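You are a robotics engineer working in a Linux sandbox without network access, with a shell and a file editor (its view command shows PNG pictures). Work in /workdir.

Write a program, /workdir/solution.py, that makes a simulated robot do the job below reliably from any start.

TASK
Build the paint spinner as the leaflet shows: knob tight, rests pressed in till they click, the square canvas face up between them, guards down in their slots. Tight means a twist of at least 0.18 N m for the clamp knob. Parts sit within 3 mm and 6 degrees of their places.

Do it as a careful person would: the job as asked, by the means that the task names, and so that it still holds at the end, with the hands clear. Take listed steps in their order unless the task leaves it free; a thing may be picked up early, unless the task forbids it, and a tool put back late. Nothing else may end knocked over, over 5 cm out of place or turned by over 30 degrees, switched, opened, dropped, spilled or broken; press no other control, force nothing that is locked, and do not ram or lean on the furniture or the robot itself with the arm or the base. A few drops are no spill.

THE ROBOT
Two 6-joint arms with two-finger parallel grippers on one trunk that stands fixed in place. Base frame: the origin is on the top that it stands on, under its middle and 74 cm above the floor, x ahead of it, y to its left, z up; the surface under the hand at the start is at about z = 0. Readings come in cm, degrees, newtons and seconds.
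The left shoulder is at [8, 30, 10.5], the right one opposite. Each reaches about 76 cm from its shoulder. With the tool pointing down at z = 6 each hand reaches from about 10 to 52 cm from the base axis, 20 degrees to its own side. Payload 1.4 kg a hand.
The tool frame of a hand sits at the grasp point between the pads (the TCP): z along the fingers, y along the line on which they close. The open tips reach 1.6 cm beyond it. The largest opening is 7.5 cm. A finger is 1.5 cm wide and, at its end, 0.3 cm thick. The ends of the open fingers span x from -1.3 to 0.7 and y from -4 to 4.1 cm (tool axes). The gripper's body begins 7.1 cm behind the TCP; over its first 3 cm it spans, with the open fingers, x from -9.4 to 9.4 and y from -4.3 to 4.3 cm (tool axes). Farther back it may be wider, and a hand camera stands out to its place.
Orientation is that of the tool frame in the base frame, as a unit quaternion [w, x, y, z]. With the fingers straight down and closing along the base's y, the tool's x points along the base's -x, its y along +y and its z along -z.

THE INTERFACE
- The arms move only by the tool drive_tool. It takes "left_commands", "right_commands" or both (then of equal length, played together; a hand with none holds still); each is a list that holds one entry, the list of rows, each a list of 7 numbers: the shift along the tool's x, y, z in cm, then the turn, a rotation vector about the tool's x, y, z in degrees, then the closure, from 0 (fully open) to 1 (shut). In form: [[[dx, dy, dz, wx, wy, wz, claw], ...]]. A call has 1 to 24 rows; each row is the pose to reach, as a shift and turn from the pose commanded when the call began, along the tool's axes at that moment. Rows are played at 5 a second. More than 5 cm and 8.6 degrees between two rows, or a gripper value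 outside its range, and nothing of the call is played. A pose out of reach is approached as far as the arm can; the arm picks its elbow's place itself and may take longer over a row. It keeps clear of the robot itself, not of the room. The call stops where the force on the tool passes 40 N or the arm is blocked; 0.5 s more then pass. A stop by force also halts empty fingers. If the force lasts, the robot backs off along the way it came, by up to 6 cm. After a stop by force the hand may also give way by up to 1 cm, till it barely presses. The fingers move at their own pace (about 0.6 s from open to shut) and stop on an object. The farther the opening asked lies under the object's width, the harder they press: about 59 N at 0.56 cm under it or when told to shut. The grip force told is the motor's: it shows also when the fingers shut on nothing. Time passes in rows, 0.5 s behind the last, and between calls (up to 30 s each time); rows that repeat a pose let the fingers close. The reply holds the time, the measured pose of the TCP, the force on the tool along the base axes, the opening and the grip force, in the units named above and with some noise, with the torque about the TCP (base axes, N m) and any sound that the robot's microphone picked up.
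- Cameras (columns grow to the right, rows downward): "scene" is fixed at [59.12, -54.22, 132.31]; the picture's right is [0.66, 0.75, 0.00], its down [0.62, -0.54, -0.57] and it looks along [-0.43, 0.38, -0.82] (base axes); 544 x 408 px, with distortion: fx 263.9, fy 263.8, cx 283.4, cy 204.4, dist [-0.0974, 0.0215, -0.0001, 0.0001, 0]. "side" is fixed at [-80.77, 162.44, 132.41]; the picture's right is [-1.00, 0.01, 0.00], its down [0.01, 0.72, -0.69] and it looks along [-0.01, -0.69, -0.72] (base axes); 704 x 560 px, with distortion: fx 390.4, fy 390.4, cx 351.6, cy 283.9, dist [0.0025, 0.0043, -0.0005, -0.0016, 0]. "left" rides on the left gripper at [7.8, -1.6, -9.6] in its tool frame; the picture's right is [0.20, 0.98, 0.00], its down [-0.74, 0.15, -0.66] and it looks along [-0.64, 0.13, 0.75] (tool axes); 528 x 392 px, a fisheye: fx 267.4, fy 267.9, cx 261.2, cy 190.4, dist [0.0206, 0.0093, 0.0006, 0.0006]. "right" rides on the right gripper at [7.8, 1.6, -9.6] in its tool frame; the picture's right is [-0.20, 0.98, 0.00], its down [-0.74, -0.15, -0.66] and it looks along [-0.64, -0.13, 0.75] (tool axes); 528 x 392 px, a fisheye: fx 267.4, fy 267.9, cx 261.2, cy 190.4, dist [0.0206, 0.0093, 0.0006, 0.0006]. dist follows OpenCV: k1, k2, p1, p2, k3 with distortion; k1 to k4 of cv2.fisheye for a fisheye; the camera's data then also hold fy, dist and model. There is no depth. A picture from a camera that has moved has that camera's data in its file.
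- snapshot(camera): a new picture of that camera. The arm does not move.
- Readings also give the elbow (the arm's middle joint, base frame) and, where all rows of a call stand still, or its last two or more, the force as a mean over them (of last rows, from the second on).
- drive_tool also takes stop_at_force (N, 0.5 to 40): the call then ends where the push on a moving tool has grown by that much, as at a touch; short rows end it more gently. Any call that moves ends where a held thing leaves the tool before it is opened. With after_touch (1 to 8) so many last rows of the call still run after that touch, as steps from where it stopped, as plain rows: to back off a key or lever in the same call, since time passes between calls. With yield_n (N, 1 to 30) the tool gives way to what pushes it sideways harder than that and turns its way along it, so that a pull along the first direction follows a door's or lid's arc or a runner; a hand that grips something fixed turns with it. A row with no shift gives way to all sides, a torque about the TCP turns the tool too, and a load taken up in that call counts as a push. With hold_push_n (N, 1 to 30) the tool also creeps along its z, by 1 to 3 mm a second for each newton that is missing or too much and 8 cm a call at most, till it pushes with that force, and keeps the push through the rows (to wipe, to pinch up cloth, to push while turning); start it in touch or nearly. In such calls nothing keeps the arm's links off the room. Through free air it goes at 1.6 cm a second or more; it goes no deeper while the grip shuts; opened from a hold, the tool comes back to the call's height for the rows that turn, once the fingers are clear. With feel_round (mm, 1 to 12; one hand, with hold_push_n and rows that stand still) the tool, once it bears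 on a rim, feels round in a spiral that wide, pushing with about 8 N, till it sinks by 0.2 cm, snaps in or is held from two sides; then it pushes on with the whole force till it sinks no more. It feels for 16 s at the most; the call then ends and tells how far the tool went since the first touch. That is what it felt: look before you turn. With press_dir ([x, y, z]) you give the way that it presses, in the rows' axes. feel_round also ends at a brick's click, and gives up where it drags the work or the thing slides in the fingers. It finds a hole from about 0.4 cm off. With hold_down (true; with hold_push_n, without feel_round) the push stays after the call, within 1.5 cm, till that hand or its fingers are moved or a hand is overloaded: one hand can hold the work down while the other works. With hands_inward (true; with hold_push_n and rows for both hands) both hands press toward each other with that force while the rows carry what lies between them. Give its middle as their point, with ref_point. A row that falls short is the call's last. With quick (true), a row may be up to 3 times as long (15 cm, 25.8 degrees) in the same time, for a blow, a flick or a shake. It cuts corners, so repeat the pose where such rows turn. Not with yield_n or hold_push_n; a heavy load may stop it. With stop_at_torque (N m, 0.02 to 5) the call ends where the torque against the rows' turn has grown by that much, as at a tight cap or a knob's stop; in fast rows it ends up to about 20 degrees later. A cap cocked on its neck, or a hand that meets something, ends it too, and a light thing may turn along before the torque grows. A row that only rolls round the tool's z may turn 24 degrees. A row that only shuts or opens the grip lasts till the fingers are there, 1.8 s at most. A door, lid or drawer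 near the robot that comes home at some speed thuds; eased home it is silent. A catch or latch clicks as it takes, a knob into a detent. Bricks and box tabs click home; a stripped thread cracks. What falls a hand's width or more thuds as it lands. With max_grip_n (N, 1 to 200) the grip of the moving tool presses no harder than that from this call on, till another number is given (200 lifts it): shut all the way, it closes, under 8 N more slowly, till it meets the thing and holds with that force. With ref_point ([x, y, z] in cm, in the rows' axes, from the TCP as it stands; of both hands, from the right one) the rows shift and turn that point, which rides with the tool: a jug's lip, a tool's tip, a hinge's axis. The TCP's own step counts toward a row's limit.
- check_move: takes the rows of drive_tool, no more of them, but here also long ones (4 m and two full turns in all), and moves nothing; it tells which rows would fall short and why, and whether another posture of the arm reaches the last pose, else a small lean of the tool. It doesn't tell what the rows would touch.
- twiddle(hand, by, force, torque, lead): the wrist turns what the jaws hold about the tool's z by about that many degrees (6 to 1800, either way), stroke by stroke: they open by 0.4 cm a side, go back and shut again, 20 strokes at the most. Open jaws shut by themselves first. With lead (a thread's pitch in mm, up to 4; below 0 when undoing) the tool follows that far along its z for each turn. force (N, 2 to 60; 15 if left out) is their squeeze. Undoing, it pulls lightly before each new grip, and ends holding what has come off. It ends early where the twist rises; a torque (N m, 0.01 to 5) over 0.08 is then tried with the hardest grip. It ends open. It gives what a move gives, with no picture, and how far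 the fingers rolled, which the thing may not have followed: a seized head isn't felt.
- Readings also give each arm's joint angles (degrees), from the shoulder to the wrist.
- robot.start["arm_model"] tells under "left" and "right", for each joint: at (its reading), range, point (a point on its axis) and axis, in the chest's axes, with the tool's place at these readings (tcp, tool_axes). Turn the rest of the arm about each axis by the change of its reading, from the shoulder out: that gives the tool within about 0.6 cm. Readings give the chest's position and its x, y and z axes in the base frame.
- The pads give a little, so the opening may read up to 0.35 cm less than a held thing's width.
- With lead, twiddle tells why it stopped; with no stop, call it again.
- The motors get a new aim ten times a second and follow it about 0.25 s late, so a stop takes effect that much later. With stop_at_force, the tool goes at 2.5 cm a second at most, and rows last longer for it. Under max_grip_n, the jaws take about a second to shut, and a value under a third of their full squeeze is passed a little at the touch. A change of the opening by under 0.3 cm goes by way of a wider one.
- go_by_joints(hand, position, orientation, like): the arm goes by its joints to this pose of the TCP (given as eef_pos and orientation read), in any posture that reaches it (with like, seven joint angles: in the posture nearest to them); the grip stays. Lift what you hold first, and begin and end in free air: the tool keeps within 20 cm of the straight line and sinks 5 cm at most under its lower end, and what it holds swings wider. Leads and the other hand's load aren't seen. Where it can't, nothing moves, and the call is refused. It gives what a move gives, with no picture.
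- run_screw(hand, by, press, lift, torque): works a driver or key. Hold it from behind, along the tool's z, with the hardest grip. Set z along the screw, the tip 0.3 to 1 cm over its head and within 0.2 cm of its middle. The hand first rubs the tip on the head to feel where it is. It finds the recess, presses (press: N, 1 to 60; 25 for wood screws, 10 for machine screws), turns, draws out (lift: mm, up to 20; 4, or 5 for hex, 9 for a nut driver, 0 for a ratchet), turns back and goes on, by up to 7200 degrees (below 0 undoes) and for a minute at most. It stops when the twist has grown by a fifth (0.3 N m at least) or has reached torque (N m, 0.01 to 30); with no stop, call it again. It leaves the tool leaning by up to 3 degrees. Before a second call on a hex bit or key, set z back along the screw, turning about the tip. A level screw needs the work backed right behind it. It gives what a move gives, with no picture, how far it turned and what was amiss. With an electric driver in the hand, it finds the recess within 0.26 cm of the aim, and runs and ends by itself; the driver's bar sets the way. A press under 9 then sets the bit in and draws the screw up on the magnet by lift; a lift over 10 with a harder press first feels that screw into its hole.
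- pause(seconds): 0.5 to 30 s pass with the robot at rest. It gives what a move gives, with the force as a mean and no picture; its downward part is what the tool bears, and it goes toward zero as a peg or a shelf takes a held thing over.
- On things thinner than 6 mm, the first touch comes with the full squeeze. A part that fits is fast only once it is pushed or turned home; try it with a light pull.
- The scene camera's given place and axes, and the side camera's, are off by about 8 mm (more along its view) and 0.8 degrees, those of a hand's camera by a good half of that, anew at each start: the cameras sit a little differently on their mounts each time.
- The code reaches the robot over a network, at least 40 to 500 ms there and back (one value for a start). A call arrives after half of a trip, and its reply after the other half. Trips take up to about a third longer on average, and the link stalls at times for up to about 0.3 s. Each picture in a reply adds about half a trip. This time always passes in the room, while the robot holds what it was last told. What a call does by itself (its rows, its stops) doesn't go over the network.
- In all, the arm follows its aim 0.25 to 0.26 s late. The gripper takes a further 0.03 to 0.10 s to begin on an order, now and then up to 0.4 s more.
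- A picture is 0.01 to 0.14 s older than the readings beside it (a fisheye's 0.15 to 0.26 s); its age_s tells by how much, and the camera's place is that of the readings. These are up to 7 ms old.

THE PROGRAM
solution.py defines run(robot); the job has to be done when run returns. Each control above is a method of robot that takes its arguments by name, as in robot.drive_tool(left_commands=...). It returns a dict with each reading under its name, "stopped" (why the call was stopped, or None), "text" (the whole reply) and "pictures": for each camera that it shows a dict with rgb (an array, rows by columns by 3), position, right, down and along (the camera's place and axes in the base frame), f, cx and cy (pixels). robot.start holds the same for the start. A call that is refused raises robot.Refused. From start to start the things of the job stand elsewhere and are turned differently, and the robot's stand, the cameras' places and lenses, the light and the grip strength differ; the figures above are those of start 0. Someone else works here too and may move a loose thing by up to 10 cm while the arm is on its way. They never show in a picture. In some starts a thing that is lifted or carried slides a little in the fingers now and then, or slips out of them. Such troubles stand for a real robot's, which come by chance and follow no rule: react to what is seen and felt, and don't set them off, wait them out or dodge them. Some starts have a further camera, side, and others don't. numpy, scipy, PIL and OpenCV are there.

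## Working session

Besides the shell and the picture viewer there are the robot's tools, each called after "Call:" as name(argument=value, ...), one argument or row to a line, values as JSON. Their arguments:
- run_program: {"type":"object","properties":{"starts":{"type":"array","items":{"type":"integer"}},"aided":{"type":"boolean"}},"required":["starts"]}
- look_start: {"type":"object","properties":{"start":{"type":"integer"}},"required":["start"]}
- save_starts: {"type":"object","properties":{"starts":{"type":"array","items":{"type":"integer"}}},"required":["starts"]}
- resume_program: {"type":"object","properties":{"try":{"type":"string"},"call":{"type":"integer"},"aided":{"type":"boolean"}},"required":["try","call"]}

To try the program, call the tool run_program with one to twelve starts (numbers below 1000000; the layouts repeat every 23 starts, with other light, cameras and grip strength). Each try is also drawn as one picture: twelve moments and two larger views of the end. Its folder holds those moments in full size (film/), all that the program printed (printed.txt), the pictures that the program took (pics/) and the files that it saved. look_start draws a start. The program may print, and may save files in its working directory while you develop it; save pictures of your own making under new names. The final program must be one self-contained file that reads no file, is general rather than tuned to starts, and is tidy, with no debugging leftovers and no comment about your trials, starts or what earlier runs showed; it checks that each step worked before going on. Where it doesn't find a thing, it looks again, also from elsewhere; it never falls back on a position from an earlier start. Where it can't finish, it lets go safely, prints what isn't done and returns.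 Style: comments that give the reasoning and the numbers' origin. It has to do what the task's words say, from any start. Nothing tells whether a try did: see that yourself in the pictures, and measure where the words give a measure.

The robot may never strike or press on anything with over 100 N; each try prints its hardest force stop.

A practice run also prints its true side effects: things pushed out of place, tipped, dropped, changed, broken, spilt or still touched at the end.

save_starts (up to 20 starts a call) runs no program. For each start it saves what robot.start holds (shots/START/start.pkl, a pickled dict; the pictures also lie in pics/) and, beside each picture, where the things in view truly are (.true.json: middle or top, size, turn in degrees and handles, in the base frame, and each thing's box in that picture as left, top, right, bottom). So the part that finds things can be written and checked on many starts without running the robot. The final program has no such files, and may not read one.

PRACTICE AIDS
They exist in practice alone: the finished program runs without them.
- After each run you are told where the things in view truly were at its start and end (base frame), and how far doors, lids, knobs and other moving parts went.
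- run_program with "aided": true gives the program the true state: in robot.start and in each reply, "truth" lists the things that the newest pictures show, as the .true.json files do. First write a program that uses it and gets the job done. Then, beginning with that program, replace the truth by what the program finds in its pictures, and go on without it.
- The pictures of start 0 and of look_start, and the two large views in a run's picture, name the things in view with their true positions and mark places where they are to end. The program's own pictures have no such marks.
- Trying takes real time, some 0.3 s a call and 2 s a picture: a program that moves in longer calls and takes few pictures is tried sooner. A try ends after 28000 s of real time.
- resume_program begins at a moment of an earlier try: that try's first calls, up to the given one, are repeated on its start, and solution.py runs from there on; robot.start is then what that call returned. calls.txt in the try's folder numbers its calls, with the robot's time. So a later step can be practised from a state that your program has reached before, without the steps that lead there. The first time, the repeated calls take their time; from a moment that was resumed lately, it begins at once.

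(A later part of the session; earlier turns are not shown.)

View /workdir/runs/035_start1028/film.png

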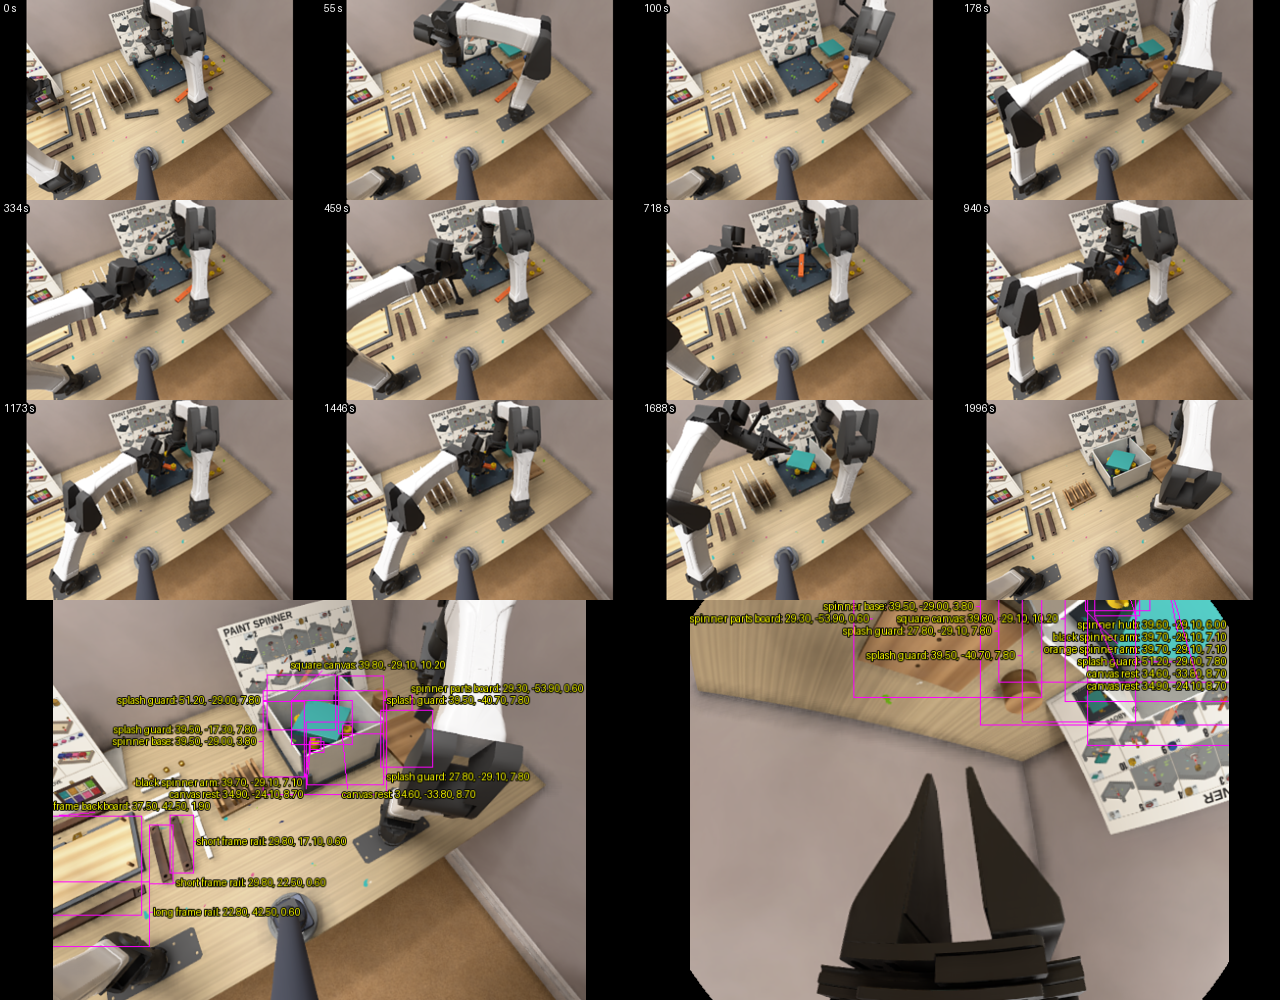

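```bash
cd /workdir; python3 - <<'E'
import glob,cv2,numpy as np,os
rows=[]
for s in (1028,1029,1032):
    fs=sorted(glob.glob(f'runs/035_start{s}/pics/*.png'),key=lambda f:int(os.path.basename(f).split('_')[0]))
    ims=[]
    for f in fs[-3:]:
        im=cv2.resize(cv2.imread(f),(528,392)); cv2.putText(im,f'{s} '+os.path.basename(f),(5,20),0,.6,(0,255,255),2); ims.append(im)
    rows.append(np.hstack(ims))
cv2.imwrite('dev/end035.png',np.vstack(rows))
E
```

```text
(no output)
```

View /workdir/dev/end035.png

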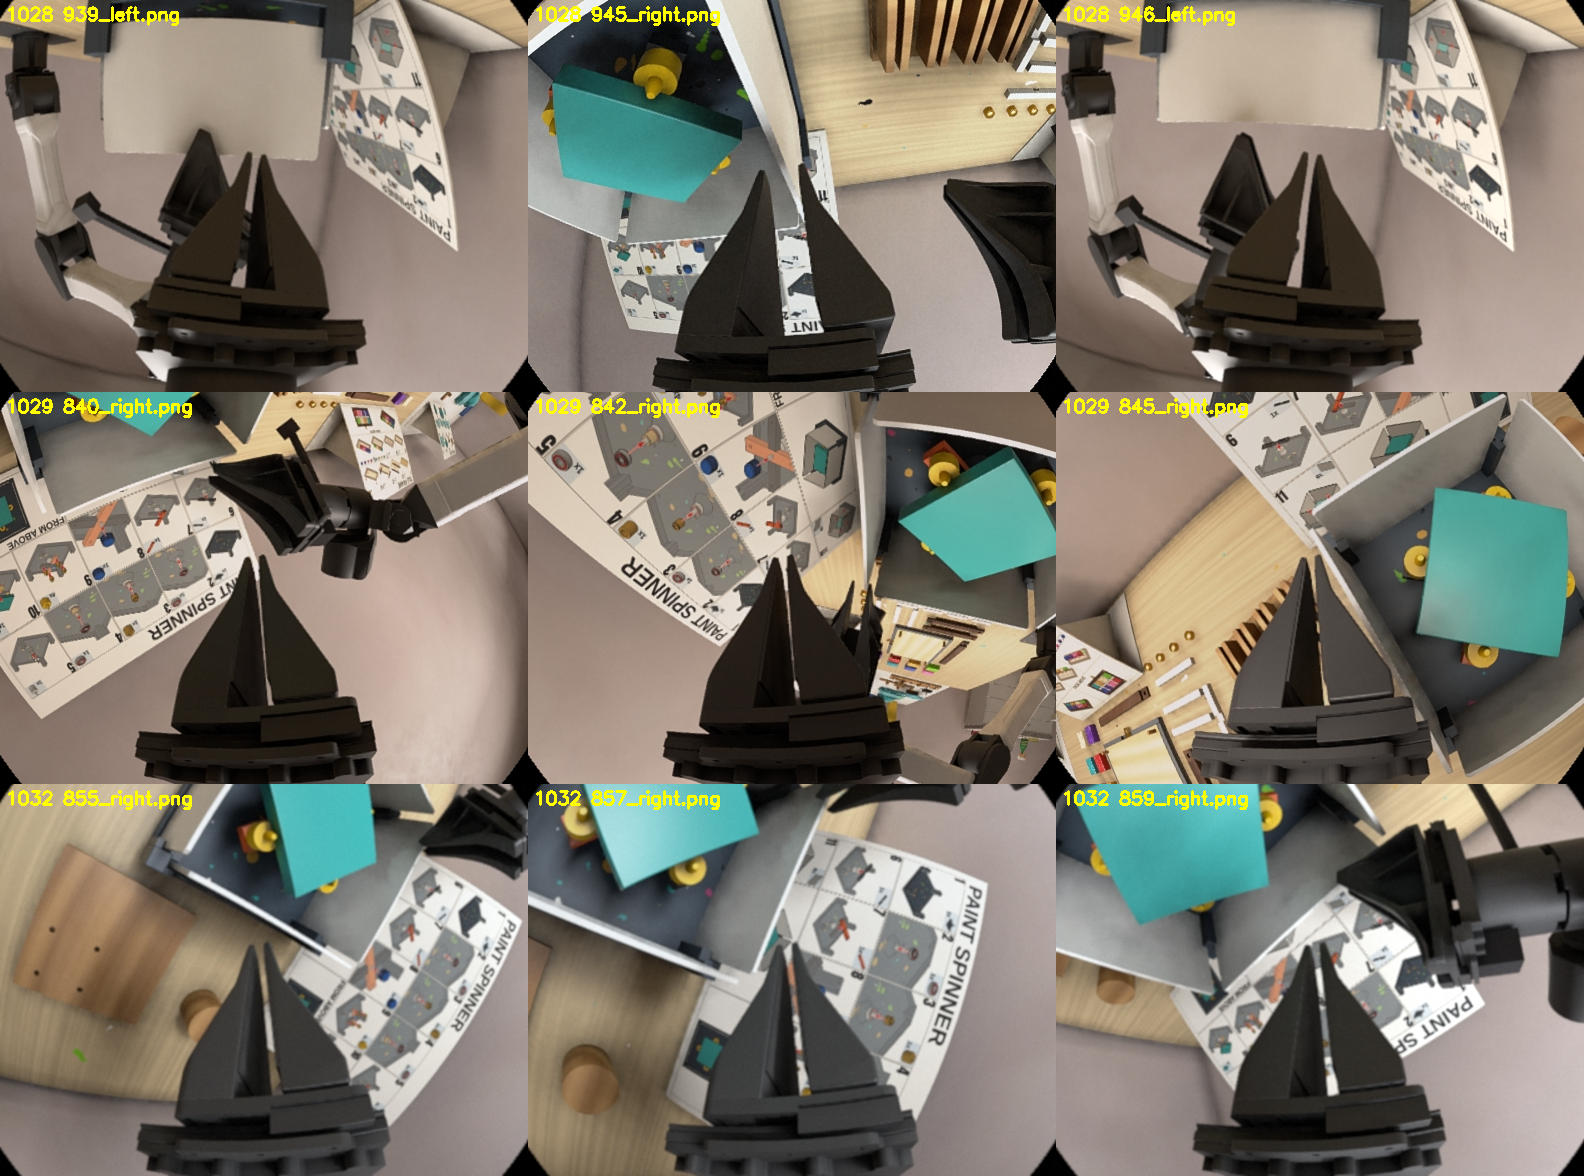

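```bash
cd /workdir; python3 - <<'E'
import glob,cv2,numpy as np,os
out=[]
for s in (1028,1032):
    fs=sorted(glob.glob(f'runs/035_start{s}/pics/*.png'),key=lambda f:int(os.path.basename(f).split('_')[0]))
    sc=[]
    for f in fs[len(fs)*2//3:]:
        im=cv2.imread(f); h=cv2.cvtColor(im,cv2.COLOR_BGR2HSV)
        teal=((h[...,0]>78)&(h[...,0]<100)&(h[...,1]>90)&(h[...,2]>60)).astype('u1')
        n,l,st,c=cv2.connectedComponentsWithStats(teal)
        if n<2: continue
        k=1+st[1:,4].argmax()
        if st[k,4]<5000: continue
        near=cv2.dilate((l==k).astype('u1'),np.ones((61,61),'u1'))
        y=((h[...,0]>19)&(h[...,0]<33)&(h[...,1]>160)&(h[...,2]>70)).astype('u1')&near
        m,_,sy,_=cv2.connectedComponentsWithStats(y)
        a=sorted(sy[1:,4],reverse=True)+[0]*4
        sc.append((a[3],a[2],f))
    sc.sort(reverse=True); print(sc[:4])
    for _,_,f in sc[:2]:
        im=cv2.resize(cv2.imread(f),(528,392)); cv2.putText(im,f'{s} '+os.path.basename(f),(5,20),0,.6,(0,255,255),2); out.append(im)
cv2.imwrite('dev/end035b.png',np.vstack([np.hstack(out[:2]),np.hstack(out[2:])]))
E
grep -n "^def \|^class " solution.py | sed -n 1,400p | wc -l; grep -n -i "start[s ]*[0-9]\|trial\|debug\|earlier run\|open(\|pickle\|truth\|imwrite" solution.py | head; sed -n 1,60p solution.py
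```

```text
[(np.int32(140), np.int32(154), 'runs/035_start1028/pics/798_right.png'), (np.int32(129), np.int32(209), 'runs/035_start1028/pics/791_right.png'), (np.int32(103), np.int32(225), 'runs/035_start1028/pics/788_right.png'), (np.int32(73), np.int32(108), 'runs/035_start1028/pics/783_right.png')]
[(np.int32(64), np.int32(189), 'runs/035_start1032/pics/766_left.png'), (np.int32(41), np.int32(64), 'runs/035_start1032/pics/767_right.png'), (np.int32(39), np.int32(62), 'runs/035_start1032/pics/757_right.png'), (np.int32(35), np.int32(62), 'runs/035_start1032/pics/760_right.png')]
66
"""Builds the paint spinner: bearing, spacer, bearing, hub, black arm, orange arm,
knob, four rests, canvas, four guards.

Lengths are in cm, angles in degrees and forces in newtons, in the robot's base frame.
"""
import contextlib
import functools
import heapq
import itertools

import cv2
import numpy as np
from scipy import ndimage
from scipy.optimize import least_squares
from scipy.spatial.distance import cdist
from scipy.spatial.transform import Rotation

UP = np.array([0.0, 0.0, 1.0])


class Trouble(Exception):
    """A step did not work; the text says what was seen or felt."""


class Lost(Trouble):
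    """A part is not where it was: it has been moved, or has slipped from the fingers."""


class OutOfReach(Trouble):
    """The robot would not go all the way to a pose."""


# A search among random postures that comes up empty raises ValueError; a new try may do better.
MISHAPS = (Trouble, ValueError)


# ---------------------------------------------------------------- geometry
# A pose is a 4 x 4 matrix. All helpers take stacks of them as well.

def turn(axis, angle):
    """The pose that turns about coordinate axis 0, 1 or 2."""
    a = np.radians(angle)
    pose = np.zeros(np.shape(a) + (4, 4)) + np.eye(4)
    i, j = (axis + 1) % 3, (axis + 2) % 3
    pose[..., i, i] = pose[..., j, j] = np.cos(a)
    pose[..., j, i] = np.sin(a)
    pose[..., i, j] = -np.sin(a)
    return pose


def shift(vector):
    pose = np.zeros(np.shape(vector)[:-1] + (4, 4)) + np.eye(4)
    pose[..., :3, 3] = vector
    return pose


def twist(six):
    """The pose made of a shift and a rotation vector."""
    pose = shift(six[:3])
    pose[:3, :3] = cv2.Rodrigues(np.radians(six[3:]))[0]
```

View /workdir/dev/end035b.png

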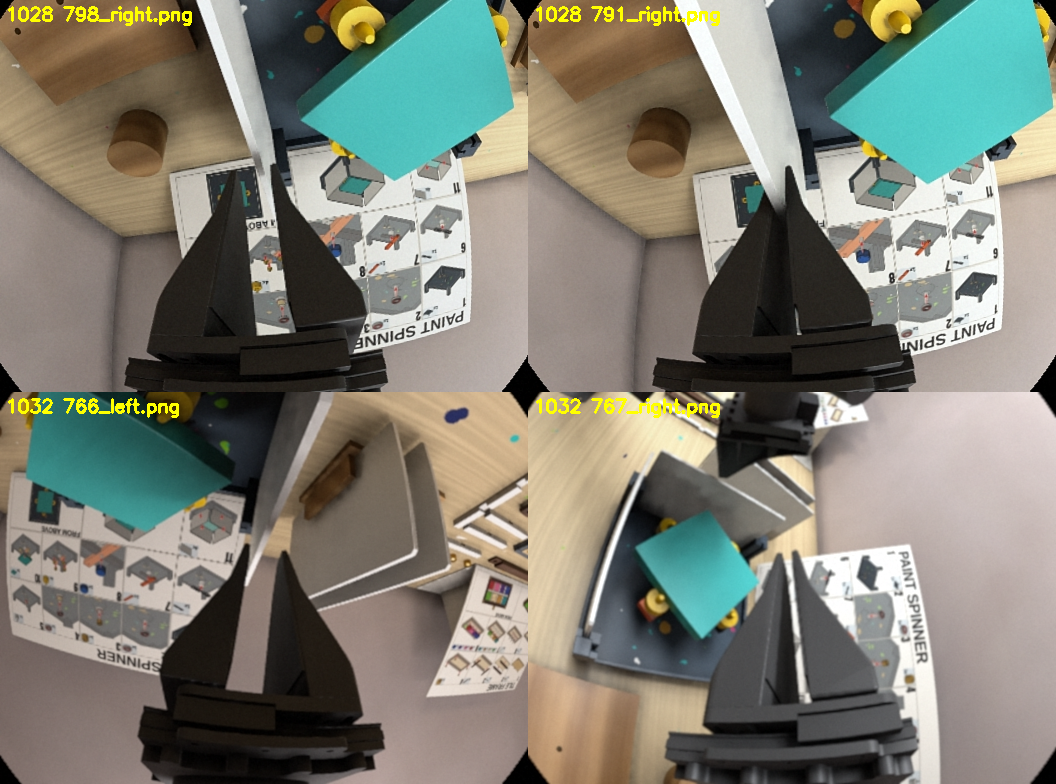

